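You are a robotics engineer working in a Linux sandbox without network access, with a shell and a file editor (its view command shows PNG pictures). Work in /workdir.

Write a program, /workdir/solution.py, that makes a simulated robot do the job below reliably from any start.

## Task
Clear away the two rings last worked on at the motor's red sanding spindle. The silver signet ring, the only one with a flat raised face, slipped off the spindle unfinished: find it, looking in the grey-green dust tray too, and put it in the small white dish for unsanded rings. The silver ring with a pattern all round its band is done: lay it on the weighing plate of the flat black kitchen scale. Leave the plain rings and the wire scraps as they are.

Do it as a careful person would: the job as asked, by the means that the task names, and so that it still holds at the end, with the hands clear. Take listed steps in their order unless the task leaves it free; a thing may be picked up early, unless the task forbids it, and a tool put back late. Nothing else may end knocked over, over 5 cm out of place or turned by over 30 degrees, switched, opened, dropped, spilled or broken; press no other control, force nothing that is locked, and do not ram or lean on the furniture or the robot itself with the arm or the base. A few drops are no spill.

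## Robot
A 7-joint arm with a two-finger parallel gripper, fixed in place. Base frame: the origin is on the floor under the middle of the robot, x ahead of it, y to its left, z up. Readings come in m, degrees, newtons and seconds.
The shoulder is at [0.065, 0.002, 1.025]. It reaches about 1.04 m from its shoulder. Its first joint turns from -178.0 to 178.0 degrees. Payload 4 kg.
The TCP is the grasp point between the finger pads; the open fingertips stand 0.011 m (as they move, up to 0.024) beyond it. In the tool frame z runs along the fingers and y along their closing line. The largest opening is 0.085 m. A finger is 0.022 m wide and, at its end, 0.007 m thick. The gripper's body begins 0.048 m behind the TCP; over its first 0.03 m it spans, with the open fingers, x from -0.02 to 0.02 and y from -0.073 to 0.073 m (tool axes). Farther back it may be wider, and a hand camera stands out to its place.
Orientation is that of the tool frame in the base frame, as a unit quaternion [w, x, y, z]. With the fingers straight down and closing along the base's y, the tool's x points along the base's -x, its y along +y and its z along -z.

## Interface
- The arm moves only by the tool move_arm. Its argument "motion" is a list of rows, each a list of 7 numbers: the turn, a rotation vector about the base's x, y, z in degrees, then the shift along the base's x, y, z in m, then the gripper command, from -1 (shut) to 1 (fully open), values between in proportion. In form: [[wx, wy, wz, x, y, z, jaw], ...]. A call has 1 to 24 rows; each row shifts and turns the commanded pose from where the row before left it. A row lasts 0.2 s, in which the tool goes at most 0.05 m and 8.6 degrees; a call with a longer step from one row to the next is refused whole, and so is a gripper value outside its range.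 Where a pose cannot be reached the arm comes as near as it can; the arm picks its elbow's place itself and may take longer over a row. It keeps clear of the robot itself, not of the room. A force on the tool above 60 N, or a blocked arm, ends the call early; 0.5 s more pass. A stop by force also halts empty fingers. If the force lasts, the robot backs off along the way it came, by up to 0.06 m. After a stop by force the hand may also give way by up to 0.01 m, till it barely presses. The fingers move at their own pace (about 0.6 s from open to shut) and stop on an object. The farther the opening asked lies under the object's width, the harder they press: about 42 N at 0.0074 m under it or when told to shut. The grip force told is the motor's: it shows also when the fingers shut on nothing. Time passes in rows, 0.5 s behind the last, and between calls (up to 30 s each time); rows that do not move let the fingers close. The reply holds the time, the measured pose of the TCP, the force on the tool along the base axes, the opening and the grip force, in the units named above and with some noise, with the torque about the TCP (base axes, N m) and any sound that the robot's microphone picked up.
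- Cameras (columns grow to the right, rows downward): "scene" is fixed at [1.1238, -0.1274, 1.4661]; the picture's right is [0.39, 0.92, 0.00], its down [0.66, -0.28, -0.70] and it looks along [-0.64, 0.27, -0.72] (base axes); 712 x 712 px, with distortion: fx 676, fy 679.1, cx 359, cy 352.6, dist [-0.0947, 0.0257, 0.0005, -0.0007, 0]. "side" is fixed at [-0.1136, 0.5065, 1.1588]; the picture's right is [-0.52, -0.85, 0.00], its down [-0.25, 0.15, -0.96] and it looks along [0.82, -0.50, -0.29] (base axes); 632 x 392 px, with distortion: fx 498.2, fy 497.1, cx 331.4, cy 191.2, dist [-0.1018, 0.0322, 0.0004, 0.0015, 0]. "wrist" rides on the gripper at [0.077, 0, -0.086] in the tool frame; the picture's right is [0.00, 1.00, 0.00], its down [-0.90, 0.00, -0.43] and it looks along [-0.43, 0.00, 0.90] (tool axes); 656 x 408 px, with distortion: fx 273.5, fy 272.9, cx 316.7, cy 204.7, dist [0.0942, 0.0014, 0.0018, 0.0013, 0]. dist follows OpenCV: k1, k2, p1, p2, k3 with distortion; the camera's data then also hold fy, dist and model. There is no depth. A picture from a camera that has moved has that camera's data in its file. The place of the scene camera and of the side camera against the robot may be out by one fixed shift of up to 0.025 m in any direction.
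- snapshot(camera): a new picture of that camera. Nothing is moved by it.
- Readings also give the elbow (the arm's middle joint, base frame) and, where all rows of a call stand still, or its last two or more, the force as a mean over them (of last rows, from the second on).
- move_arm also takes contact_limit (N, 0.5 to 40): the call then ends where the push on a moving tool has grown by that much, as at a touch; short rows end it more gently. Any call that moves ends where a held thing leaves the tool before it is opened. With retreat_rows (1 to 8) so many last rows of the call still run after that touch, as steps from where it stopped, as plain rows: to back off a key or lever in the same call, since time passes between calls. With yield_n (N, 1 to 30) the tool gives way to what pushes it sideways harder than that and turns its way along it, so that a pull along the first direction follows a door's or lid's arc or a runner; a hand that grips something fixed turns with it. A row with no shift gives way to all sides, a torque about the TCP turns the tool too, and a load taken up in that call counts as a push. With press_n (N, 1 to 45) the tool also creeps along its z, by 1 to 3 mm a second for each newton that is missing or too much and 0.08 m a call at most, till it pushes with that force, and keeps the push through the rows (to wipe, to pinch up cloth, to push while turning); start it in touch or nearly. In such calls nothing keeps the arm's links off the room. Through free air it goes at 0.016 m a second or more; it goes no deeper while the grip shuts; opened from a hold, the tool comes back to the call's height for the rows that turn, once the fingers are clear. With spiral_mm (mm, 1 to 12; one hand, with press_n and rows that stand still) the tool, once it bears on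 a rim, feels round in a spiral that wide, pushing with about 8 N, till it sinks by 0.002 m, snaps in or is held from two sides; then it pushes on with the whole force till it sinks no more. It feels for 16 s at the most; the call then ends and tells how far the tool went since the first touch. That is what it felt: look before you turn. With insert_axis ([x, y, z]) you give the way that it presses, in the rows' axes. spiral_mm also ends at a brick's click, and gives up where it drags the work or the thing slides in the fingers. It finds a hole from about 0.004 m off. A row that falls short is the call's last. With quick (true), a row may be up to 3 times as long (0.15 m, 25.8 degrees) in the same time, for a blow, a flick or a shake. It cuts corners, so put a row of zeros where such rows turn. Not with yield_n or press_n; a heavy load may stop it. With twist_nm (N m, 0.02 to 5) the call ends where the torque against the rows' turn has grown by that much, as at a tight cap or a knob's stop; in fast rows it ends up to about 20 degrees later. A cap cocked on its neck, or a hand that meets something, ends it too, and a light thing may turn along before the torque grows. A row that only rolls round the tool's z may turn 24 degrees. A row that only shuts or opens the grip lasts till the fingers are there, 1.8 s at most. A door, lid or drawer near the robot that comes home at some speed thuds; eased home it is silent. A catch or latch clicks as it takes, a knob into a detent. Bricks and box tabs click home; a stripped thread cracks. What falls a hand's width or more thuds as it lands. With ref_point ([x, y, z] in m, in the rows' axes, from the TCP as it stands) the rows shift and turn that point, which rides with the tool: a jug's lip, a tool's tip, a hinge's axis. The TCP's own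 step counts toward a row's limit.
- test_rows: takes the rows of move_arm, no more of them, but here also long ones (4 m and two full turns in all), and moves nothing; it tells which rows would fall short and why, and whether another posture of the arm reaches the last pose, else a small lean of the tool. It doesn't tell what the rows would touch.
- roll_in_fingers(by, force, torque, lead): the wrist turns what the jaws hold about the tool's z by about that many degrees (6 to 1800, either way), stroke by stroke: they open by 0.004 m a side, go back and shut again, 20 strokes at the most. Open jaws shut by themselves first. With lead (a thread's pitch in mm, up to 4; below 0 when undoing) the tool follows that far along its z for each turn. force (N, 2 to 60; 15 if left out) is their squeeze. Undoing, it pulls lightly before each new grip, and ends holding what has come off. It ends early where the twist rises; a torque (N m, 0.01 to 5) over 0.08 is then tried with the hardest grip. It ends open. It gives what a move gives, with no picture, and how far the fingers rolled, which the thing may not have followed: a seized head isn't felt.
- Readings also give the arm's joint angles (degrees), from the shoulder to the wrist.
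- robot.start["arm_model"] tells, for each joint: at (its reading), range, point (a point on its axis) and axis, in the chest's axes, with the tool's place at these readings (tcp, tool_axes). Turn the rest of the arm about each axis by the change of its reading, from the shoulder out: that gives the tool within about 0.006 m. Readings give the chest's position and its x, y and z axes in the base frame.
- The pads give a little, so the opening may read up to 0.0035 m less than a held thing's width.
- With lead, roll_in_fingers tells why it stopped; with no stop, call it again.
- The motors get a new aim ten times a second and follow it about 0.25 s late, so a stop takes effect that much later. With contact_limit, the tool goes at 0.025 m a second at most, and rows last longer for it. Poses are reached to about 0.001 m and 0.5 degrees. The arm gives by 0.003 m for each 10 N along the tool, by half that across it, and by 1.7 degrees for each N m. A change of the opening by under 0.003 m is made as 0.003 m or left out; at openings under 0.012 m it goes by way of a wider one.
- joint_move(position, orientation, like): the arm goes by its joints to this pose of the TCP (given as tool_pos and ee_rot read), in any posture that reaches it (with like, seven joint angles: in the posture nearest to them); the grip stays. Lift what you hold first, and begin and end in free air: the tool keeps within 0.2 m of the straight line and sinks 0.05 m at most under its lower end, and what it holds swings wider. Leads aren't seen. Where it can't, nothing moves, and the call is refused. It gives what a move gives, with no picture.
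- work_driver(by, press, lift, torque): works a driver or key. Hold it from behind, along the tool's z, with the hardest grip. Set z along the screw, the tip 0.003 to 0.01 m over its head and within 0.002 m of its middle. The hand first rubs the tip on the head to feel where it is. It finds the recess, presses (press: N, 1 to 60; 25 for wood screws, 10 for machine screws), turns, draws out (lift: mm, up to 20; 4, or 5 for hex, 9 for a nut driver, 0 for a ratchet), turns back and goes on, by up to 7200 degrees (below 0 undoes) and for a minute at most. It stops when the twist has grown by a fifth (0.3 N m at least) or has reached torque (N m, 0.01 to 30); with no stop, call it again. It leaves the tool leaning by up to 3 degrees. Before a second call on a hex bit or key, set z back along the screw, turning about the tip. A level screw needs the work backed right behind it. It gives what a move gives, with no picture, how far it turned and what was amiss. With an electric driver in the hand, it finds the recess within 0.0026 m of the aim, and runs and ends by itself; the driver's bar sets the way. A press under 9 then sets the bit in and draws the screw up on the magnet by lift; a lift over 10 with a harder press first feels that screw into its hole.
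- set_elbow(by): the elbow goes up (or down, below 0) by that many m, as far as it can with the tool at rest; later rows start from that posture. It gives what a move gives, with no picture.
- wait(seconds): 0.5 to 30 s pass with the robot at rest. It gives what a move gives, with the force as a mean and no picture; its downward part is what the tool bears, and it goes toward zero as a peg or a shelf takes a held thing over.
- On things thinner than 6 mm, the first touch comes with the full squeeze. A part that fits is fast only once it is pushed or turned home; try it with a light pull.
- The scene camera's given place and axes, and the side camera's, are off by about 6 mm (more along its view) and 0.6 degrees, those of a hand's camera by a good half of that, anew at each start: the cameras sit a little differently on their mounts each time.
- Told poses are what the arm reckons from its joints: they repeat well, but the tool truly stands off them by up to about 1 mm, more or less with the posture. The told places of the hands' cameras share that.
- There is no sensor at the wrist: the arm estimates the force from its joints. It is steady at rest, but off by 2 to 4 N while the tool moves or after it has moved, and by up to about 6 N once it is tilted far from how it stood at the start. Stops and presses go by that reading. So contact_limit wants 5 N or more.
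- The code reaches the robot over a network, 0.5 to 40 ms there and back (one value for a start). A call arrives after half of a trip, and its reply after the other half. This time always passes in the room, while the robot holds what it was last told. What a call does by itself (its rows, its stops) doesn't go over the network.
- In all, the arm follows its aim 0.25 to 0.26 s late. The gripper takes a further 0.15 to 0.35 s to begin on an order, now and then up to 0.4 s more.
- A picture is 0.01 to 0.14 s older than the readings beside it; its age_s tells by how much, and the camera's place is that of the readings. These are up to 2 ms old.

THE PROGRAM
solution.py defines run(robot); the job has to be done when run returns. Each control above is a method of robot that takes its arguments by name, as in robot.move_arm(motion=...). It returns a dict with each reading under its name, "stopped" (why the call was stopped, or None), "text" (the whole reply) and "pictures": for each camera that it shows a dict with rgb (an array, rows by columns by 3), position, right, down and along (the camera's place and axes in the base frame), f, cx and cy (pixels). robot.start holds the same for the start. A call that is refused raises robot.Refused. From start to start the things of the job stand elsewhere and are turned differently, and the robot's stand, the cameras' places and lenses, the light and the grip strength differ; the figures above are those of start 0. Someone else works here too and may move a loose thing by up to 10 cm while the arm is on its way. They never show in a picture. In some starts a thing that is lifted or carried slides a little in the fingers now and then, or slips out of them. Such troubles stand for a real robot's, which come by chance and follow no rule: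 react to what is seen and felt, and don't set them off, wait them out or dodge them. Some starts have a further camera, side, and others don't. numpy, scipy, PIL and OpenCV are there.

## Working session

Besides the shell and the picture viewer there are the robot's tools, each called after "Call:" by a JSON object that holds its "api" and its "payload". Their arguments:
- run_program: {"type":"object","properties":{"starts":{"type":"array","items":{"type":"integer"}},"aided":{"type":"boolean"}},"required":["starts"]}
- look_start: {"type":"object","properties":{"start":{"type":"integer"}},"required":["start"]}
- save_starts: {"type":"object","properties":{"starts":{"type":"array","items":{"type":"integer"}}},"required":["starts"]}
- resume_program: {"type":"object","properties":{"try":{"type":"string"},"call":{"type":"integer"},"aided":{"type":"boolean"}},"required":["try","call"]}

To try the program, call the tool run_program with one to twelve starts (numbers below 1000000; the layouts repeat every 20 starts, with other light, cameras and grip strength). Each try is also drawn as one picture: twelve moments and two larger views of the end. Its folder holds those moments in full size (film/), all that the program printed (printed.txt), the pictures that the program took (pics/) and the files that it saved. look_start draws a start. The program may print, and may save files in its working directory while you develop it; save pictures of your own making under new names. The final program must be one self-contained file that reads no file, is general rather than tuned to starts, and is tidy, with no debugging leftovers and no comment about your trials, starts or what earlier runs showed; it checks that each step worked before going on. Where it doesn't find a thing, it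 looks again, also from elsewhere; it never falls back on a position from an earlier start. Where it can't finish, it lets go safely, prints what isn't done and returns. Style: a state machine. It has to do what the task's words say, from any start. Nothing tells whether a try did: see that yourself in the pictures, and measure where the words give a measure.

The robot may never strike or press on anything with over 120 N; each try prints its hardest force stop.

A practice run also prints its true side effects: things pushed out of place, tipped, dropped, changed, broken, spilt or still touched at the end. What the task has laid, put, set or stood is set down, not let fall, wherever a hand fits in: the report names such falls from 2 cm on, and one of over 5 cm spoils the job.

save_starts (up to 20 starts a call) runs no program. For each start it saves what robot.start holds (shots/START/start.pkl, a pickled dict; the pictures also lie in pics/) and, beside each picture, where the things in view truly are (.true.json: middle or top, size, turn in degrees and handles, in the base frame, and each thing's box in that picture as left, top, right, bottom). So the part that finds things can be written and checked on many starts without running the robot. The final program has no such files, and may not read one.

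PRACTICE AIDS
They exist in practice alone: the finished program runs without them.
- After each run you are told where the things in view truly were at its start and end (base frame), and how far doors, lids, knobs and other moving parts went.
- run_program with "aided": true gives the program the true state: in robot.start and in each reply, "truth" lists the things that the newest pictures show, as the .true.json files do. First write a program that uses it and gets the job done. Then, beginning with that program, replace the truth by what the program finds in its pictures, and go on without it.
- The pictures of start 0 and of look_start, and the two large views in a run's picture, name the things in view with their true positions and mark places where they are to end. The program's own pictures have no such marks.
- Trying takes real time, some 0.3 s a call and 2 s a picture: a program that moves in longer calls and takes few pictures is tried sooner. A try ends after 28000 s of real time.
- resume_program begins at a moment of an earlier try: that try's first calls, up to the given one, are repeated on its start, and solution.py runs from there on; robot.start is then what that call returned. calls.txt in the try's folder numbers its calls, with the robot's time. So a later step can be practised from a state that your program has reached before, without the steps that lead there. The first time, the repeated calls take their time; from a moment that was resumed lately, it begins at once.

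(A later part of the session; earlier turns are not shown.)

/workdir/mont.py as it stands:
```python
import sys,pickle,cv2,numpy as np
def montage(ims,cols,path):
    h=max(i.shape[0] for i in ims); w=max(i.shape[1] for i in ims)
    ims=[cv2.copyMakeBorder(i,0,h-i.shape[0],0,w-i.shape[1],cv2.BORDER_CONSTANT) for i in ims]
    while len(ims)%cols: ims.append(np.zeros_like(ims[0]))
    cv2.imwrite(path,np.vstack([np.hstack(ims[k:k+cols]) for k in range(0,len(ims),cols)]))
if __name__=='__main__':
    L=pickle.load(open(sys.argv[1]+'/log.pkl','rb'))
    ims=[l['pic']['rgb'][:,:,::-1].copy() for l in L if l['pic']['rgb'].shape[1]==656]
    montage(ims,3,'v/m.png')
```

Call:
{"api": "run_program", "payload": {"starts": [8,9,10,13,15,17,18,19,22,41], "aided": true}}

```text
start 8: the program ran to its end; ended at 103 s after 100 calls; force stops 0; side effects: none; picture: runs/006_start8/film.png
truly, at the start (base frame, m): large polished silver signet ring middle [0.539, 0.37, 0.77], turned -90.0 degrees; casting dish middle [0.675, 0.079, 0.769], turned 169.0 degrees; large patterned polished silver ring middle [0.47, 0.25, 0.767], turned -90.0 degrees; kitchen scale pan top [0.508, -0.111, 0.778], turned -94.0 degrees; kitchen scale middle [0.49, -0.11, 0.769], turned -94.0 degrees; paint brush middle [0.465, 0.055, 0.768], turned 6.0 degrees; kitchen scale tare button middle [0.4, -0.159, 0.779], slid to -0.0 (shut 0.0, open 0.002); large wide plain cast silver ring middle [0.647, 0.1, 0.769], turned -178.0 degrees; dish for sanded rings middle [0.715, -0.115, 0.769], turned -95.0 degrees; small narrow plain cast silver ring middle [0.711, 0.089, 0.768], turned 48.0 degrees; mid-size wide plain cast silver ring middle [0.482, 0.187, 0.765], turned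 -90.0 degrees; mid-size wide plain polished silver ring middle [0.456, 0.197, 0.766], turned 147.0 degrees; mid-size wide plain polished silver ring middle [0.455, 0.209, 0.772], turned -167.0 degrees; small narrow plain cast silver ring middle [0.503, 0.246, 0.765], turned -90.0 degrees; brown wire scrap middle [0.543, 0.259, 0.762], turned -90.0 degrees; red polishing mop middle [0.635, 0.244, 0.769], turned -90.0 degrees
truly, at the end (base frame, m): large polished silver signet ring middle [0.675, 0.079, 0.77], turned -100.0 degrees; casting dish middle [0.675, 0.079, 0.769], turned 169.0 degrees; large patterned polished silver ring middle [0.47, 0.25, 0.767], turned -90.0 degrees; kitchen scale pan top [0.508, -0.111, 0.778], turned -94.0 degrees; mid-size wide plain polished silver ring middle [0.455, 0.209, 0.772], turned -167.0 degrees; small narrow plain cast silver ring middle [0.503, 0.246, 0.765], turned -90.0 degrees; mid-size wide plain polished silver ring middle [0.456, 0.197, 0.766], turned 147.0 degrees; mid-size wide plain cast silver ring middle [0.482, 0.187, 0.765], turned -90.0 degrees; brown wire scrap middle [0.543, 0.259, 0.762], turned -90.0 degrees; upper newspaper sheet middle [0.54, 0.318, 0.761], its own corners [[0.343, 0.485, 0.761], [0.352, 0.141, 0.765], [0.737, 0.15, 0.764], [0.728, 0.495, 0.766]], 100% lying open; brown wire scrap middle [0.445, 0.357, 0.765], turned -90.0 degrees; small narrow plain cast silver ring middle [0.402, 0.342, 0.764], turned -90.0 degrees; lower newspaper sheet middle [0.542, 0.34, 0.76], its own corners [[0.345, 0.491, 0.76], [0.37, 0.162, 0.76], [0.738, 0.189, 0.761], [0.714, 0.518, 0.761]], 100% lying open; dust tray middle [0.529, 0.379, 0.783], turned -87.0 degrees; sanding spindle middle [0.461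, 0.418, 0.845], turned to 0.0 degrees (shut 0.0, open 360.0); wire scrap middle [0.45, 0.399, 0.765], turned -90.0 degrees
truly, parts that move: kitchen scale tare button slides from 0 (shut) to 2 (open) mm: -0 at the start, -0 to -0 on the way, -0 at the end; sanding spindle turns from 0 (shut) to 360 (open) degrees: 0 at the start, 0 to 0 on the way, 0 at the end
signet 0 0.012 None w 0.0248 0.0248 0.0248 None
patterned -50 0.0003 None w 0.0 0.0 0.0 None
patterned -50 0.0003 None w 0.0 0.0 0.0 None
patterned -50 0.0003 None w 0.0 0.0 0.0 None

start 9: the program ran to its end; ended at 78 s after 59 calls; force stops 0; side effects: none; picture: runs/006_start9/film.png
truly, at the start (base frame, m): large polished silver signet ring middle [0.489, 0.42, 0.77], turned -90.0 degrees; casting dish middle [0.713, 0.096, 0.769], turned -105.0 degrees; large patterned polished silver ring middle [0.393, 0.303, 0.767], turned -44.0 degrees; kitchen scale pan top [0.458, -0.061, 0.778], turned -94.0 degrees; mid-size wide plain polished silver ring middle [0.405, 0.259, 0.772], turned -167.0 degrees; mid-size wide plain cast silver ring middle [0.432, 0.237, 0.765], turned -90.0 degrees; mid-size wide plain polished silver ring middle [0.406, 0.247, 0.766], turned 147.0 degrees; paint brush middle [0.415, 0.105, 0.768], turned 6.0 degrees; small narrow plain cast silver ring middle [0.453, 0.296, 0.765], turned -90.0 degrees; red polishing mop middle [0.585, 0.294, 0.769], turned -90.0 degrees; upper newspaper sheet middle [0.49, 0.368, 0.761], its own corners [[0.294, 0.535, 0.761], [0.302, 0.191, 0.765], [0.687, 0.2, 0.764], [0.678, 0.545, 0.766]], 100% lying open; sanding spindle middle [0.411, 0.468, 0.845], turned to 0.0 degrees (shut 0.0, open 360.0); small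 narrow plain cast silver ring middle [0.352, 0.392, 0.764], turned -90.0 degrees; lower newspaper sheet middle [0.492, 0.39, 0.76], its own corners [[0.295, 0.541, 0.76], [0.32, 0.212, 0.76], [0.689, 0.239, 0.761], [0.664, 0.568, 0.761]], 100% lying open; brown wire scrap middle [0.395, 0.407, 0.765], turned -90.0 degrees; kitchen scale middle [0.44, -0.06, 0.769], turned -94.0 degrees
truly, at the end (base frame, m): large polished silver signet ring middle [0.712, 0.098, 0.77], turned -20.0 degrees; casting dish middle [0.713, 0.096, 0.769], turned -105.0 degrees; large patterned polished silver ring middle [0.459, -0.062, 0.785], turned -114.0 degrees; kitchen scale pan top [0.458, -0.061, 0.778], turned -94.0 degrees; dish for sanded rings middle [0.665, -0.065, 0.769], turned -95.0 degrees; large wide plain cast silver ring middle [0.691, 0.069, 0.769], turned -92.0 degrees; kitchen scale middle [0.44, -0.06, 0.769], turned -94.0 degrees; small narrow plain cast silver ring middle [0.706, 0.132, 0.768], turned 134.0 degrees; paint brush middle [0.415, 0.105, 0.768], turned 6.0 degrees; kitchen scale tare button middle [0.35, -0.109, 0.779], slid to -0.0 (shut 0.0, open 0.002); mid-size wide plain cast silver ring middle [0.432, 0.237, 0.765], turned -90.0 degrees; red polishing mop middle [0.585, 0.294, 0.769], turned -90.0 degrees; mid-size wide plain polished silver ring middle [0.406, 0.247, 0.766], turned 147.0 degrees; mid-size wide plain polished silver ring middle [0.405, 0.259, 0.772], turned -167.0 degrees; brown wire scrap middle [0.493, 0.309, 0.762], turned -90.0 degrees; small narrow plain cast silver ring middle [0.453, 0.296, 0.765], turned -90.0 degrees
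truly, parts that move: sanding spindle turns from 0 (shut) to 360 (open) degrees: 0 at the start, 0 to 0 on the way, 0 at the end; kitchen scale tare button slides from 0 (shut) to 2 (open) mm: -0 at the start, -0 to -0 on the way, -0 at the end
signet 0 0.012 None w 0.0248 0.0248 0.0248 None
patterned 70 0.0113 None w 0.0241 0.0241 0.0241 None

start 10: the program ran to its end; ended at 74 s after 59 calls; force stops 0; side effects: ring was dropped, not set down; large polished silver signet ring was let fall 6 cm into its place; picture: runs/006_start10/film.png
truly, at the start (base frame, m): large polished silver signet ring middle [0.589, 0.32, 0.77], turned -90.0 degrees; casting dish middle [0.829, 0.001, 0.769], turned 16.0 degrees; large patterned polished silver ring middle [0.488, 0.203, 0.767], turned 9.0 degrees; kitchen scale pan top [0.558, -0.161, 0.778], turned -94.0 degrees; kitchen scale tare button middle [0.45, -0.209, 0.779], slid to -0.0 (shut 0.0, open 0.002); kitchen scale middle [0.54, -0.16, 0.769], turned -94.0 degrees; paint brush middle [0.515, 0.005, 0.768], turned 6.0 degrees
truly, at the end (base frame, m): large polished silver signet ring middle [0.793, 0.085, 0.766], turned -85.0 degrees; casting dish middle [0.829, 0.001, 0.769], turned 16.0 degrees; large patterned polished silver ring middle [0.56, -0.161, 0.785], turned -61.0 degrees; kitchen scale pan top [0.558, -0.161, 0.778], turned -94.0 degrees; paint brush middle [0.515, 0.005, 0.768], turned 6.0 degrees; mid-size wide plain cast silver ring middle [0.532, 0.137, 0.765], turned -90.0 degrees; kitchen scale middle [0.54, -0.16, 0.769], turned -94.0 degrees; mid-size wide plain polished silver ring middle [0.506, 0.147, 0.766], turned 147.0 degrees; mid-size wide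 plain polished silver ring middle [0.505, 0.159, 0.772], turned -167.0 degrees; small narrow plain cast silver ring middle [0.802, -0.025, 0.768], turned -105.0 degrees; small narrow plain cast silver ring middle [0.553, 0.196, 0.765], turned -90.0 degrees; red polishing mop middle [0.685, 0.194, 0.769], turned -90.0 degrees; brown wire scrap middle [0.593, 0.209, 0.762], turned -90.0 degrees; dish for sanded rings middle [0.765, -0.165, 0.769], turned -95.0 degrees; kitchen scale tare button middle [0.45, -0.209, 0.779], slid to -0.0 (shut 0.0, open 0.002); large wide plain cast silver ring middle [0.864, -0.005, 0.769], turned 29.0 degrees
truly, parts that move: kitchen scale tare button slides from 0 (shut) to 2 (open) mm: -0 at the start, -0 to -0 on the way, -0 at the end; sanding spindle turns from 0 (shut) to 360 (open) degrees: 0 at the start, 0 to 0 on the way, 0 at the end
signet 0 0.012 None w 0.0244 0.0244 0.0244 None
patterned 70 0.0113 None w 0.0236 0.0236 0.0236 None

start 13: the program ran to its end; ended at 101 s after 100 calls; force stops 0; side effects: none; picture: runs/006_start13/film.png
truly, at the start (base frame, m): large polished silver signet ring middle [0.489, 0.37, 0.77], turned -90.0 degrees; casting dish middle [0.628, 0.08, 0.769], turned -6.0 degrees; large patterned polished silver ring middle [0.42, 0.25, 0.767], turned -90.0 degrees; kitchen scale pan top [0.458, -0.111, 0.778], turned -94.0 degrees; kitchen scale middle [0.44, -0.11, 0.769], turned -94.0 degrees; small narrow plain cast silver ring middle [0.593, 0.066, 0.768], turned -127.0 degrees; dish for sanded rings middle [0.665, -0.115, 0.769], turned -95.0 degrees; paint brush middle [0.415, 0.055, 0.768], turned 6.0 degrees; large wide plain cast silver ring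 middle [0.658, 0.062, 0.769], turned 7.0 degrees; kitchen scale tare button middle [0.35, -0.159, 0.779], slid to -0.0 (shut 0.0, open 0.002); mid-size wide plain cast silver ring middle [0.432, 0.187, 0.765], turned -90.0 degrees; mid-size wide plain polished silver ring middle [0.406, 0.197, 0.766], turned 147.0 degrees; mid-size wide plain polished silver ring middle [0.405, 0.209, 0.772], turned -167.0 degrees; red polishing mop middle [0.585, 0.244, 0.769], turned -90.0 degrees; small narrow plain cast silver ring middle [0.453, 0.246, 0.765], turned -90.0 degrees; brown wire scrap middle [0.493, 0.259, 0.762], turned -90.0 degrees
truly, at the end (base frame, m): large polished silver signet ring middle [0.628, 0.081, 0.77], turned -100.0 degrees; casting dish middle [0.628, 0.08, 0.769], turned -6.0 degrees; large patterned polished silver ring middle [0.42, 0.25, 0.767], turned -90.0 degrees; kitchen scale pan top [0.458, -0.111, 0.778], turned -94.0 degrees; mid-size wide plain polished silver ring middle [0.405, 0.209, 0.772], turned -167.0 degrees; mid-size wide plain polished silver ring middle [0.406, 0.197, 0.766], turned 147.0 degrees; small narrow plain cast silver ring middle [0.453, 0.246, 0.765], turned -90.0 degrees; mid-size wide plain cast silver ring middle [0.432, 0.187, 0.765], turned -90.0 degrees; brown wire scrap middle [0.493, 0.259, 0.762], turned -90.0 degrees; upper newspaper sheet middle [0.49, 0.318, 0.761], its own corners [[0.293, 0.485, 0.761], [0.302, 0.141, 0.765], [0.687, 0.15, 0.764], [0.678, 0.495, 0.766]], 100% lying open; brown wire scrap middle [0.395, 0.357, 0.765], turned -90.0 degrees; small narrow plain cast silver ring middle [0.352, 0.342, 0.764], turned -90.0 degrees; lower newspaper sheet middle [0.492, 0.34, 0.76],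 its own corners [[0.295, 0.491, 0.76], [0.32, 0.162, 0.76], [0.688, 0.189, 0.761], [0.664, 0.518, 0.761]], 100% lying open; dust tray middle [0.478, 0.379, 0.783], turned -87.0 degrees; sanding spindle middle [0.411, 0.418, 0.845], turned to 0.0 degrees (shut 0.0, open 360.0); red polishing mop middle [0.585, 0.244, 0.769], turned -90.0 degrees
truly, parts that move: kitchen scale tare button slides from 0 (shut) to 2 (open) mm: -0 at the start, -0 to -0 on the way, -0 at the end; sanding spindle turns from 0 (shut) to 360 (open) degrees: 0 at the start, 0 to 0 on the way, 0 at the end
signet 0 0.012 None w 0.0245 0.0245 0.0245 None
patterned -50 0.0003 None w 0.0 0.0 0.0 None
patterned -50 0.0003 None w 0.0 0.0 0.0 None
patterned -50 0.0003 None w 0.0 0.0 0.0 None

start 15: the program ran to its end; ended at 73 s after 59 calls; force stops 0; side effects: none; picture: runs/006_start15/film.png
truly, at the start (base frame, m): large polished silver signet ring middle [0.489, 0.42, 0.77], turned -90.0 degrees; casting dish middle [0.687, 0.097, 0.769], turned -160.0 degrees; large patterned polished silver ring middle [0.385, 0.303, 0.767], turned -30.0 degrees; kitchen scale pan top [0.458, -0.061, 0.778], turned -94.0 degrees; sanding spindle middle [0.411, 0.468, 0.845], turned to 0.0 degrees (shut 0.0, open 360.0); small narrow plain cast silver ring middle [0.352, 0.392, 0.764], turned -90.0 degrees; brown wire scrap middle [0.395, 0.407, 0.765], turned -90.0 degrees; wire scrap middle [0.4, 0.448, 0.765], turned -90.0 degrees; wire scrap middle [0.398, 0.485, 0.765], turned -90.0 degrees; mid-size wide plain polished silver ring middle [0.405, 0.259, 0.772], turned -167.0 degrees; mid-size wide plain polished silver ring middle [0.406, 0.247, 0.766], turned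 147.0 degrees; small narrow plain cast silver ring middle [0.453, 0.296, 0.765], turned -90.0 degrees; dust tray middle [0.479, 0.429, 0.783], turned -87.0 degrees; wire scrap middle [0.455, 0.478, 0.765], turned -90.0 degrees; mid-size wide plain cast silver ring middle [0.432, 0.237, 0.765], turned -90.0 degrees; upper newspaper sheet middle [0.49, 0.368, 0.761], its own corners [[0.294, 0.535, 0.761], [0.302, 0.191, 0.765], [0.687, 0.2, 0.764], [0.678, 0.545, 0.766]], 100% lying open
truly, at the end (base frame, m): large polished silver signet ring middle [0.687, 0.097, 0.77], turned -70.0 degrees; casting dish middle [0.687, 0.097, 0.769], turned -160.0 degrees; large patterned polished silver ring middle [0.458, -0.061, 0.785], turned -100.0 degrees; kitchen scale pan top [0.458, -0.061, 0.778], turned -94.0 degrees; dish for sanded rings middle [0.665, -0.065, 0.769], turned -95.0 degrees; large wide plain cast silver ring middle [0.652, 0.1, 0.769], turned -147.0 degrees; kitchen scale middle [0.44, -0.06, 0.769], turned -94.0 degrees; small narrow plain cast silver ring middle [0.713, 0.124, 0.768], turned 79.0 degrees; paint brush middle [0.415, 0.105, 0.768], turned 6.0 degrees; kitchen scale tare button middle [0.35, -0.109, 0.779], slid to -0.0 (shut 0.0, open 0.002); mid-size wide plain cast silver ring middle [0.432, 0.237, 0.765], turned -90.0 degrees; red polishing mop middle [0.585, 0.294, 0.769], turned -90.0 degrees; mid-size wide plain polished silver ring middle [0.406, 0.247, 0.766], turned 147.0 degrees; mid-size wide plain polished silver ring middle [0.405, 0.259, 0.772], turned -167.0 degrees; brown wire scrap middle [0.493, 0.309, 0.762], turned -90.0 degrees; small narrow plain cast silver ring middle [0.453, 0.296, 0.765], turned -90.0 degrees
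truly, parts that move: sanding spindle turns from 0 (shut) to 360 (open) degrees: 0 at the start, 0 to 0 on the way, 0 at the end; kitchen scale tare button slides from 0 (shut) to 2 (open) mm: -0 at the start, -0 to -0 on the way, -0 at the end
signet 0 0.012 None w 0.025 0.025 0.0243 None
patterned 70 0.0113 None w 0.0237 0.0237 0.0237 None

start 17: the program ran to its end; ended at 104 s after 100 calls; force stops 0; side effects: none; picture: runs/006_start17/film.png
truly, at the start (base frame, m): large polished silver signet ring middle [0.489, 0.37, 0.77], turned -90.0 degrees; casting dish middle [0.666, 0.064, 0.769], turned 15.0 degrees; large patterned polished silver ring middle [0.418, 0.258, 0.767], turned 49.0 degrees; kitchen scale pan top [0.458, -0.111, 0.778], turned -94.0 degrees; red polishing mop middle [0.585, 0.244, 0.769], turned -90.0 degrees; brown wire scrap middle [0.493, 0.259, 0.762], turned -90.0 degrees; small narrow plain cast silver ring middle [0.453, 0.246, 0.765], turned -90.0 degrees; upper newspaper sheet middle [0.49, 0.318, 0.761], its own corners [[0.293, 0.485, 0.761], [0.302, 0.141, 0.765], [0.687, 0.15, 0.764], [0.678, 0.495, 0.766]], 100% lying open; lower newspaper sheet middle [0.492, 0.34, 0.76], its own corners [[0.295, 0.491, 0.76], [0.32, 0.162, 0.76], [0.688, 0.189, 0.761], [0.664, 0.518, 0.761]], 100% lying open; sanding spindle middle [0.411, 0.418, 0.845], turned to 0.0 degrees (shut 0.0, open 360.0); mid-size wide plain cast silver ring middle [0.432, 0.187, 0.765], turned -90.0 degrees; dust tray middle [0.479, 0.379, 0.783], turned -87.0 degrees; mid-size wide plain polished silver ring middle [0.405, 0.209, 0.772], turned -167.0 degrees; mid-size wide plain polished silver ring middle [0.406, 0.196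, 0.766], turned 146.0 degrees; wire scrap middle [0.455, 0.428, 0.765], turned -90.0 degrees; wire scrap middle [0.4, 0.398, 0.765], turned -90.0 degrees
truly, at the end (base frame, m): large polished silver signet ring middle [0.666, 0.064, 0.77], turned -80.0 degrees; casting dish middle [0.667, 0.064, 0.769], turned 15.0 degrees; large patterned polished silver ring middle [0.418, 0.258, 0.767], turned 49.0 degrees; kitchen scale pan top [0.458, -0.111, 0.778], turned -94.0 degrees; mid-size wide plain polished silver ring middle [0.405, 0.209, 0.772], turned -167.0 degrees; mid-size wide plain polished silver ring middle [0.406, 0.196, 0.766], turned 146.0 degrees; mid-size wide plain cast silver ring middle [0.432, 0.187, 0.765], turned -90.0 degrees; small narrow plain cast silver ring middle [0.453, 0.246, 0.765], turned -90.0 degrees; brown wire scrap middle [0.493, 0.259, 0.762], turned -90.0 degrees; upper newspaper sheet middle [0.49, 0.318, 0.761], its own corners [[0.293, 0.485, 0.761], [0.302, 0.141, 0.765], [0.687, 0.15, 0.764], [0.678, 0.495, 0.766]], 100% lying open; brown wire scrap middle [0.395, 0.357, 0.765], turned -90.0 degrees; small narrow plain cast silver ring middle [0.352, 0.342, 0.764], turned -90.0 degrees; lower newspaper sheet middle [0.492, 0.34, 0.76], its own corners [[0.295, 0.491, 0.76], [0.32, 0.162, 0.76], [0.688, 0.189, 0.761], [0.664, 0.518, 0.761]], 100% lying open; dust tray middle [0.478, 0.379, 0.783], turned -87.0 degrees; sanding spindle middle [0.411, 0.418, 0.845], turned to 0.0 degrees (shut 0.0, open 360.0); red polishing mop middle [0.585, 0.244, 0.769], turned -90.0 degrees
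truly, parts that move: sanding spindle turns from 0 (shut) to 360 (open) degrees: 0 at the start, 0 to 0 on the way, 0 at the end; kitchen scale tare button slides from 0 (shut) to 2 (open) mm: -0 at the start, -0 to -0 on the way, -0 at the end
signet 0 0.012 None w 0.0248 0.0248 0.0248 None
patterned -60 0.0017 None w 0.0 0.0 0.0 None
patterned -60 0.0017 None w 0.0 0.0 0.0 None
patterned -60 0.0017 None w 0.0 0.0 0.0 None

start 18: the program ran to its end; ended at 74 s after 59 calls; force stops 0; side effects: ring doesn't lie flat; large patterned polished silver ring was let fall 5 cm into its place; picture: runs/006_start18/film.png
truly, at the start (base frame, m): large polished silver signet ring middle [0.589, 0.42, 0.77], turned -90.0 degrees; casting dish middle [0.788, 0.086, 0.769], turned -174.0 degrees; large patterned polished silver ring middle [0.52, 0.3, 0.767], turned -90.0 degrees; kitchen scale pan top [0.558, -0.061, 0.778], turned -94.0 degrees; sanding spindle middle [0.511, 0.468, 0.845], turned to 0.0 degrees (shut 0.0, open 360.0); small narrow plain cast silver ring middle [0.452, 0.392, 0.764], turned -90.0 degrees; lock bolt middle [0.327, 0.596, 0.721], slid to -0.0 (shut 0.0, open 0.014); brown wire scrap middle [0.495, 0.407, 0.765], turned -90.0 degrees; drawer key middle [0.296, 0.596, 0.708], turned to -0.0 degrees (shut 0.0, open 90.0); wire scrap middle [0.5, 0.448, 0.765], turned -90.0 degrees; mid-size wide plain polished silver ring middle [0.505, 0.259, 0.772], turned -167.0 degrees; mid-size wide plain polished silver ring middle [0.506, 0.247, 0.766], turned 147.0 degrees; wire scrap middle [0.555, 0.478, 0.765], turned -90.0 degrees
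truly, at the end (base frame, m): large polished silver signet ring middle [0.789, 0.086, 0.77], turned -90.0 degrees; casting dish middle [0.788, 0.086, 0.769], turned -174.0 degrees; large patterned polished silver ring middle [0.512, 0.21, 0.772], turned -37.0 degrees; kitchen scale pan top [0.558, -0.061, 0.778], turned -94.0 degrees; mid-size wide plain cast silver ring middle [0.534, 0.237, 0.765], turned -91.0 degrees; mid-size wide plain polished silver ring middle [0.506, 0.259, 0.772], turned -166.0 degrees; mid-size wide plain polished silver ring middle [0.507, 0.246, 0.766], turned 147.0 degrees; small narrow plain cast silver ring middle [0.555, 0.297, 0.765], turned -90.0 degrees; paint brush middle [0.515, 0.105, 0.768], turned 6.0 degrees; brown wire scrap middle [0.593, 0.309, 0.762], turned -90.0 degrees; upper newspaper sheet middle [0.59, 0.368, 0.761], its own corners [[0.393, 0.535, 0.761], [0.403, 0.19, 0.765], [0.787, 0.2, 0.764], [0.778, 0.545, 0.766]], 100% lying open; red polishing mop middle [0.685, 0.294, 0.769], turned -90.0 degrees; lower newspaper sheet middle [0.592, 0.39, 0.76], its own corners [[0.395, 0.54, 0.76], [0.42, 0.211, 0.76], [0.789, 0.24, 0.761], [0.764, 0.569, 0.761]], 100% lying open; small narrow plain cast silver ring middle [0.453, 0.392, 0.764], turned -90.0 degrees; brown wire scrap middle [0.495, 0.407, 0.765], turned -90.0 degrees; dust tray middle [0.579, 0.43, 0.783], turned -87.0 degrees
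truly, parts that move: sanding spindle turns from 0 (shut) to 360 (open) degrees: 0 at the start, 0 to 0 on the way, 0 at the end; lock bolt slides from 0 (shut) to 14 (open) mm: -0 at the start, -0 to -0 on the way, -0 at the end; drawer key turns from 0 (shut) to 90 (open) degrees: -0 at the start, -0 to -0 on the way, -0 at the end; kitchen scale tare button slides from 0 (shut) to 2 (open) mm: -0 at the start, -0 to -0 on the way, -0 at the end
signet 0 0.012 None w 0.0241 0.0241 0.0241 None
patterned -50 0.0003 None w 0.0237 0.0237 0.0237 None

start 19: the program ran to its end; ended at 74 s after 59 calls; force stops 0; side effects: none; picture: runs/006_start19/film.png
truly, at the start (base frame, m): large polished silver signet ring middle [0.539, 0.32, 0.77], turned -90.0 degrees; casting dish middle [0.704, 0.022, 0.769], turned -2.0 degrees; large patterned polished silver ring middle [0.435, 0.212, 0.767], turned 121.0 degrees; kitchen scale pan top [0.508, -0.161, 0.778], turned -94.0 degrees; paint brush middle [0.465, 0.005, 0.768], turned 6.0 degrees; mid-size wide plain cast silver ring middle [0.482, 0.137, 0.765], turned -90.0 degrees; kitchen scale middle [0.49, -0.16, 0.769], turned -94.0 degrees; mid-size wide plain polished silver ring middle [0.456, 0.146, 0.766], turned 147.0 degrees; mid-size wide plain polished silver ring middle [0.455, 0.159, 0.772], turned -167.0 degrees; small narrow plain cast silver ring middle [0.67, 0.006, 0.768], turned -123.0 degrees; small narrow plain cast silver ring middle [0.503, 0.196, 0.765], turned -90.0 degrees; kitchen scale tare button middle [0.4, -0.209, 0.779], slid to -0.0 (shut 0.0, open 0.002); brown wire scrap middle [0.543, 0.209, 0.762], turned -90.0 degrees; large wide plain cast silver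 ring middle [0.735, 0.005, 0.769], turned 11.0 degrees; red polishing mop middle [0.635, 0.194, 0.769], turned -90.0 degrees; dish for sanded rings middle [0.715, -0.165, 0.769], turned -95.0 degrees
truly, at the end (base frame, m): large polished silver signet ring middle [0.704, 0.024, 0.77], turned -90.0 degrees; casting dish middle [0.705, 0.022, 0.769], turned -2.0 degrees; large patterned polished silver ring middle [0.509, -0.161, 0.785], turned 41.0 degrees; kitchen scale pan top [0.508, -0.161, 0.778], turned -94.0 degrees; small narrow plain cast silver ring middle [0.671, 0.006, 0.768], turned -123.0 degrees; paint brush middle [0.465, 0.005, 0.768], turned 6.0 degrees; large wide plain cast silver ring middle [0.736, 0.005, 0.769], turned 11.0 degrees; mid-size wide plain cast silver ring middle [0.482, 0.137, 0.765], turned -90.0 degrees; kitchen scale middle [0.49, -0.16, 0.769], turned -94.0 degrees; red polishing mop middle [0.635, 0.194, 0.769], turned -90.0 degrees; mid-size wide plain polished silver ring middle [0.456, 0.146, 0.766], turned 147.0 degrees; dish for sanded rings middle [0.715, -0.165, 0.769], turned -95.0 degrees; mid-size wide plain polished silver ring middle [0.455, 0.159, 0.772], turned -167.0 degrees; small narrow plain cast silver ring middle [0.503, 0.196, 0.765], turned -90.0 degrees; brown wire scrap middle [0.543, 0.209, 0.762], turned -90.0 degrees; upper newspaper sheet middle [0.54, 0.268, 0.761], its own corners [[0.343, 0.435, 0.761], [0.352, 0.091, 0.765], [0.737, 0.1, 0.764], [0.728, 0.445, 0.766]], 100% lying open
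truly, parts that move: kitchen scale tare button slides from 0 (shut) to 2 (open) mm: -0 at the start, -0 to -0 on the way, -0 at the end; sanding spindle turns from 0 (shut) to 360 (open) degrees: 0 at the start, 0 to 0 on the way, 0 at the end
signet 0 0.012 None w 0.0243 0.0243 0.0243 None
patterned 80 0.0112 None w 0.0236 0.0236 0.0236 None

start 22: the program ran to its end; ended at 109 s after 100 calls; force stops 0; side effects: none; picture: runs/006_start22/film.png
truly, at the start (base frame, m): large polished silver signet ring middle [0.539, 0.32, 0.77], turned -90.0 degrees; casting dish middle [0.693, 0.006, 0.769], turned 70.0 degrees; large patterned polished silver ring middle [0.471, 0.214, 0.767], turned -47.0 degrees; kitchen scale pan top [0.508, -0.161, 0.778], turned -94.0 degrees; sanding spindle middle [0.461, 0.368, 0.845], turned to 0.0 degrees (shut 0.0, open 360.0); small narrow plain cast silver ring middle [0.402, 0.292, 0.764], turned -90.0 degrees; brown wire scrap middle [0.445, 0.307, 0.765], turned -90.0 degrees; wire scrap middle [0.45, 0.348, 0.765], turned -90.0 degrees; wire scrap middle [0.448, 0.385, 0.765], turned -90.0 degrees; mid-size wide plain polished silver ring middle [0.455, 0.159, 0.772], turned -167.0 degrees; mid-size wide plain polished silver ring middle [0.456, 0.146, 0.766], turned 147.0 degrees; dust tray middle [0.529, 0.329, 0.783], turned -87.0 degrees; small narrow plain cast silver ring middle [0.503, 0.196, 0.765], turned -90.0 degrees; wire scrap middle [0.505, 0.378, 0.765], turned -90.0 degrees; upper newspaper sheet middle [0.54, 0.268, 0.761], its own corners [[0.343, 0.435, 0.761], [0.352, 0.091, 0.765], [0.737, 0.1, 0.764], [0.728, 0.445, 0.766]], 100% lying open; mid-size wide plain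 cast silver ring middle [0.482, 0.137, 0.765], turned -90.0 degrees
truly, at the end (base frame, m): large polished silver signet ring middle [0.693, 0.007, 0.77], turned -9.0 degrees; casting dish middle [0.693, 0.006, 0.769], turned 70.0 degrees; large patterned polished silver ring middle [0.473, 0.214, 0.767], turned -46.0 degrees; kitchen scale pan top [0.508, -0.161, 0.778], turned -94.0 degrees; mid-size wide plain polished silver ring middle [0.455, 0.159, 0.772], turned -166.0 degrees; small narrow plain cast silver ring middle [0.503, 0.196, 0.765], turned -90.0 degrees; mid-size wide plain polished silver ring middle [0.456, 0.146, 0.766], turned 147.0 degrees; mid-size wide plain cast silver ring middle [0.482, 0.137, 0.765], turned -90.0 degrees; brown wire scrap middle [0.543, 0.209, 0.762], turned -90.0 degrees; upper newspaper sheet middle [0.54, 0.268, 0.761], its own corners [[0.344, 0.435, 0.761], [0.352, 0.091, 0.765], [0.737, 0.1, 0.764], [0.728, 0.445, 0.766]], 100% lying open; brown wire scrap middle [0.445, 0.307, 0.765], turned -90.0 degrees; small narrow plain cast silver ring middle [0.402, 0.292, 0.764], turned -90.0 degrees; lower newspaper sheet middle [0.542, 0.29, 0.76], its own corners [[0.345, 0.441, 0.76], [0.369, 0.112, 0.76], [0.738, 0.139, 0.761], [0.714, 0.468, 0.761]], 100% lying open; dust tray middle [0.529, 0.329, 0.783], turned -87.0 degrees; sanding spindle middle [0.461, 0.368, 0.845], turned to 0.0 degrees (shut 0.0, open 360.0); wire scrap middle [0.45, 0.349, 0.765], turned -90.0 degrees
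truly, parts that move: sanding spindle turns from 0 (shut) to 360 (open) degrees: 0 at the start, 0 to 0 on the way, 0 at the end; kitchen scale tare button slides from 0 (shut) to 2 (open) mm: -0 at the start, -0 to -0 on the way, -0 at the end
signet 0 0.012 None w 0.0244 0.0244 0.0237 None
patterned -70 0.0021 None w 0.0 0.0 0.0 None
patterned -70 0.0019 None w 0.0 0.0 0.0 None
patterned -70 0.0019 None w 0.0 0.0 0.0 None

start 41: the program ran to its end; ended at 108 s after 100 calls; force stops 0; side effects: none; picture: runs/006_start41/film.png
truly, at the start (base frame, m): large polished silver signet ring middle [0.489, 0.37, 0.77], turned -90.0 degrees; casting dish middle [0.715, 0.051, 0.769], turned -158.0 degrees; large patterned polished silver ring middle [0.38, 0.248, 0.767], turned -117.0 degrees; kitchen scale pan top [0.458, -0.111, 0.778], turned -94.0 degrees; paint brush middle [0.415, 0.055, 0.768], turned 6.0 degrees; mid-size wide plain cast silver ring middle [0.432, 0.187, 0.765], turned -90.0 degrees; mid-size wide plain polished silver ring middle [0.405, 0.209, 0.772], turned -167.0 degrees; mid-size wide plain polished silver ring middle [0.406, 0.197, 0.766], turned 147.0 degrees; kitchen scale middle [0.44, -0.11, 0.769], turned -94.0 degrees; small narrow plain cast silver ring middle [0.453, 0.246, 0.765], turned -90.0 degrees; brown wire scrap middle [0.493, 0.259, 0.762], turned -90.0 degrees; large wide plain cast silver ring middle [0.68, 0.053, 0.769], turned -145.0 degrees; red polishing mop middle [0.585, 0.244, 0.769], turned -90.0 degrees; kitchen scale tare button middle [0.35, -0.159, 0.779], slid to -0.0 (shut 0.0, open 0.002); upper newspaper sheet middle [0.49, 0.318, 0.761], its own corners [[0.293, 0.485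, 0.761], [0.302, 0.141, 0.765], [0.687, 0.15, 0.764], [0.678, 0.495, 0.766]], 100% lying open; dish for sanded rings middle [0.665, -0.115, 0.769], turned -95.0 degrees
truly, at the end (base frame, m): large polished silver signet ring middle [0.716, 0.052, 0.77], turned -70.0 degrees; casting dish middle [0.715, 0.051, 0.769], turned -158.0 degrees; large patterned polished silver ring middle [0.38, 0.248, 0.767], turned -117.0 degrees; kitchen scale pan top [0.458, -0.111, 0.778], turned -94.0 degrees; mid-size wide plain polished silver ring middle [0.405, 0.209, 0.772], turned -167.0 degrees; mid-size wide plain polished silver ring middle [0.406, 0.197, 0.766], turned 147.0 degrees; mid-size wide plain cast silver ring middle [0.432, 0.187, 0.765], turned -90.0 degrees; small narrow plain cast silver ring middle [0.453, 0.246, 0.765], turned -90.0 degrees; brown wire scrap middle [0.493, 0.259, 0.762], turned -90.0 degrees; small narrow plain cast silver ring middle [0.352, 0.342, 0.764], turned -90.0 degrees; brown wire scrap middle [0.395, 0.357, 0.765], turned -90.0 degrees; upper newspaper sheet middle [0.49, 0.318, 0.761], its own corners [[0.293, 0.485, 0.761], [0.302, 0.141, 0.765], [0.687, 0.15, 0.764], [0.678, 0.495, 0.766]], 100% lying open; lower newspaper sheet middle [0.492, 0.34, 0.76], its own corners [[0.295, 0.491, 0.76], [0.32, 0.162, 0.76], [0.688, 0.189, 0.761], [0.664, 0.518, 0.761]], 100% lying open; sanding spindle middle [0.411, 0.418, 0.845], turned to 0.0 degrees (shut 0.0, open 360.0); wire scrap middle [0.4, 0.398, 0.765], turned -90.0 degrees; paint brush middle [0.415, 0.055, 0.768], turned 6.0 degrees
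truly, parts that move: kitchen scale tare button slides from 0 (shut) to 2 (open) mm: -0 at the start, -0 to -0 on the way, -0 at the end; sanding spindle turns from 0 (shut) to 360 (open) degrees: 0 at the start, 0 to 0 on the way, 0 at the end
signet 0 0.012 None w 0.0248 0.0244 0.0244 None
patterned -70 0.0113 None w 0.0 0.0 0.0 None
patterned -70 0.0113 None w 0.0 0.0 0.0 None
patterned -70 0.0113 None w 0.0 0.0 0.0 None
```

```bash
cd /workdir; sed -n 13,20p runs/006_start10/notes.txt | cut -c1-250; echo; sed -n 29,36p runs/006_start18/notes.txt | cut -c1-250; echo;  sed -n 25,28p runs/006_start41/notes.txt | cut -c1-330; python3 - <<'E'
import pickle,cv2
from mont import montage
ims=[]
for r,tags in(('10',['signet_lift','signet_over','signet_done']),('18',['patterned_lift','patterned_over','end'])):
    L=pickle.load(open(f'runs/006_start{r}/log.pkl','rb'))
    for l in L:
        if l['tag'] in tags:
            ims.append(l['pic']['rgb'][:,:,::-1].copy())
            if 'over' in l['tag']: print(l['state']['text'])
            print(l['tag'],[(t['centre'],t['tilt']) for t in l['truth'] if l['tag'][:5] in t['name']])
montage(ims,3,'v/m.png')
E
```

```text
go [0.589 0.32  0.86 ] err [-1.3 -0.2  0.3] rot 0.11 None 30.8 [44.8, 52.9, 31.1, 62.6, -25.9, 70.7, -15.7] [1.4, 0.5, -0.2] 0.0244 []
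go [0.829 0.001 0.86 ] err [-49.1  62.7   0.4] rot 0.49 None 34.3 [5.6, 77.3, 31.8, 2.2, -31.5, 100.4, -4.8] [2.4, 0.1, -0.6] 0.0244 ['row 8 (row 8: joint 4 at its end (1 is at the shoulder); short by 0.034 m and 0.0 degrees)']
go [0.829 0.001 0.86 ] err [-47.6  59.1  -0.5] rot 9.56 None 36.0 [5.1, 77.7, 31.7, 1.3, -31.6, 100.6, -3.9] [2.1, 0.3, -0.9] 0.0244 ['row 1 (row 1: joint 4 at its end (1 is at the shoulder); short by 0.036 m and 5.0 degrees)']
go [0.829 0.001 0.804] err [-43.6  52.3  48.9] rot 0.49 None 37.4 [5.0, 77.5, 32.7, 3.3, -32.4, 98.7, -2.7] [0.8, -0.6, -1.1] 0.0244 ['row 1 (row 1: joint 4 at its end (1 is at the shoulder); short by 0.022 m and 0.0 degrees)']
go [0.829 0.001 0.784] err [-40.2  46.1  61.2] rot 0.11 None 38.7 [4.0, 78.8, 32.7, 1.3, -32.5, 98.8, -2.7] [1.6, 0.6, -0.1] 0.0244 ['row 1 (row 1: joint 4 at its end (1 is at the shoulder); short by 0.022 m and 0.0 degrees)']
touch [0.7888, 0.0471, 0.8452] None
go [0.7888 0.0471 0.8452] err [0.1 0.1 0. ] rot 0.0 None 40.2 [4.0, 78.8, 32.7, 1.3, -32.5, 98.8, -2.7] [1.8, 0.7, 0.0] 0.0344 []
go [0.829 0.001 0.9  ] err [-39.2  42.7 -51.3] rot 0.38 None 41.9 [4.0, 78.3, 33.4, 2.1, -33.1, 98.5, -2.3] [2.2, 0.2, -1.3] 0.0344 ['row 1 (row 1: joint 4 at its end (1 is at the shoulder); short by 0.037 m and 0.0 degrees)']

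go [0.52 0.3  0.86] err [ -0.3  -1.2 -12.7] rot 0.46 None 66.1 [2.1, 86.0, -106.3, 79.6, 89.2, 106.7, 175.3] [0.1, -0.6, -0.8] 0.0237 ['row 2 (row 2: joint 7 at its end (1 is at the shoulder); short by 0.013 m and 1.0 degrees)']
go [ 0.558 -0.061  0.86 ] err [-36.9 328.8 -12.6] rot 0.5 None 67.4 [1.2, 93.2, -118.1, 83.2, 97.4, 117.4, 175.4] [-1.8, 1.9, -2.2] 0.0237 ['row 1 (row 1: joint 6, 7 at its end (1 is at the shoulder); short by 0.01 m and 0.0 degrees)']
go [ 0.558 -0.061  0.86 ] err [-36.8 328.3 -12.5] rot 102.82 None 68.4 [-0.6, 90.0, -112.7, 83.3, 93.0, 112.4, 175.2] [-0.2, 0.3, 0.3] 0.0237 ['row 1 (row 1: joint 7 at its end (1 is at the shoulder); short by 0.024 m and 8.0 degrees)']
go [ 0.558 -0.061  0.818] err [-36.3 306.8  27.8] rot 0.16 None 69.1 [-4.1, 88.7, -110.3, 85.5, 90.5, 110.3, 175.7] [1.0, -1.0, -0.1] 0.0237 ['row 1 (row 1: joint 7 at its end (1 is at the shoulder); short by 0.021 m and 0.0 degrees)']
go [ 0.558 -0.061  0.798] err [-35.6 284.9  43.9] rot 0.88 None 70.6 [-7.3, 88.7, -109.5, 88.2, 89.7, 109.4, 175.3] [1.6, 0.1, -1.0] 0.0237 ['row 1 (row 1: joint 7 at its end (1 is at the shoulder); short by 0.022 m and 1.0 degrees)']
touch [0.5224, 0.2239, 0.8419] None
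go [0.5224 0.2239 0.8419] err [0. 0. 0.] rot 0.0 None 72.1 [-7.3, 88.7, -109.6, 88.2, 89.8, 109.4, 175.3] [1.7, 0.0, -0.9] 0.0337 []
go [ 0.558 -0.061  0.9  ] err [-35.4 279.6 -57.5] rot 0.0 None 72.8 [-7.1, 90.7, -112.6, 88.6, 91.7, 112.4, 175.5] [0.8, -1.1, 1.6] 0.0337 ['row 1 (row 1: joint 7 at its end (1 is at the shoulder); short by 0.037 m and 0.0 degrees)']

go [0.38  0.248 0.9  ] err [0.4 0.2 0.2] rot 3.99 None 60.5 [0.8, 86.0, -119.9, 105.7, 76.9, 117.4, 175.3] [0.7, 0.6, 0.1] 0.0383 ['row 20 (row 20: joint 6, 7 at its end (1 is at the shoulder); short by 0.001 m and 4.0 degrees)']
go [0.38  0.248 0.82 ] err [-1.1  0.3 -0.1] rot 0.19 None 61.8 [0.4, 96.2, -115.7, 111.1, 86.5, 116.3, 175.2] [0.3, -0.1, 0.1] 0.0383 []
go [0.38   0.248  0.7865] err [-0.7 -1.4 15.2] rot 0.16 None 63.1 [0.4, 99.4, -115.7, 112.0, 89.4, 117.4, 175.5] [0.5, 0.9, -0.4] 0.0383 ['row 1 (row 1: joint 6, 7 at its end (1 is at the shoulder); short by 0.016 m and 0.0 degrees)']
go [0.3793 0.2466 0.8017] err [-0.2  0.4 -0.1] rot 0.32 None 64.6 [0.5, 99.4, -115.6, 112.0, 89.3, 117.4, 175.2] [-0.3, 1.4, 0.6] 0.0 []
signet_lift [([0.589, 0.32, 0.84], 5)]
time_s: 34.3
tool_pos: [0.7799, 0.0637, 0.8604]
ee_rot: [0.0, 1.0, -0.003, 0.003]
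contact_force: [2.4, 0.1, -0.6]
ft_torque: [0.02, 0.54, -0.13]
grip_width: 0.0244
grip_force: 25.6
joint angles: [5.6, 77.3, 31.8, 2.2, -31.5, 100.4, -4.8]
elbow: [0.47, 0.0341, 1.1141]
out of reach, approached as far as the arm can: row 8 (row 8: joint 4 at its end (1 is at the shoulder); short by 0.034 m and 0.0 degrees)
joints allow a turn about the tool's z of: [170.0, -180.0]
chest position: [-0.0, -0.0001, 1.0249]
chest axes: [[1.0, 0.0, 0.0], [0.0, 1.0, 0.0], [0.0, 0.0, 1.0]]
signet_over [([0.781, 0.064, 0.84], 5)]
signet_done [([0.793, 0.085, 0.766], 7)]
patterned_lift [([0.52, 0.298, 0.825], 1)]
time_s: 67.4
tool_pos: [0.5211, 0.2678, 0.8474]
ee_rot: [0.001, -0.624, 0.782, -0.001]
contact_force: [-1.8, 1.9, -2.2]
ft_torque: [-0.15, -0.18, -0.05]
grip_width: 0.0237
grip_force: 28.2
joint angles: [1.2, 93.2, -118.1, 83.2, 97.4, 117.4, 175.4]
elbow: [0.4809, -0.006, 1.0069]
out of reach, approached as far as the arm can: row 1 (row 1: joint 6, 7 at its end (1 is at the shoulder); short by 0.01 m and 0.0 degrees)
joints allow a turn about the tool's z of: [350.0, 0.0]
chest position: [-0.0001, -0.0001, 1.0247]
chest axes: [[1.0, 0.0, 0.0], [0.0, 1.0, 0.0], [0.0, 0.0, 1.0]]
patterned_over [([0.521, 0.267, 0.825], 1)]
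end []
```

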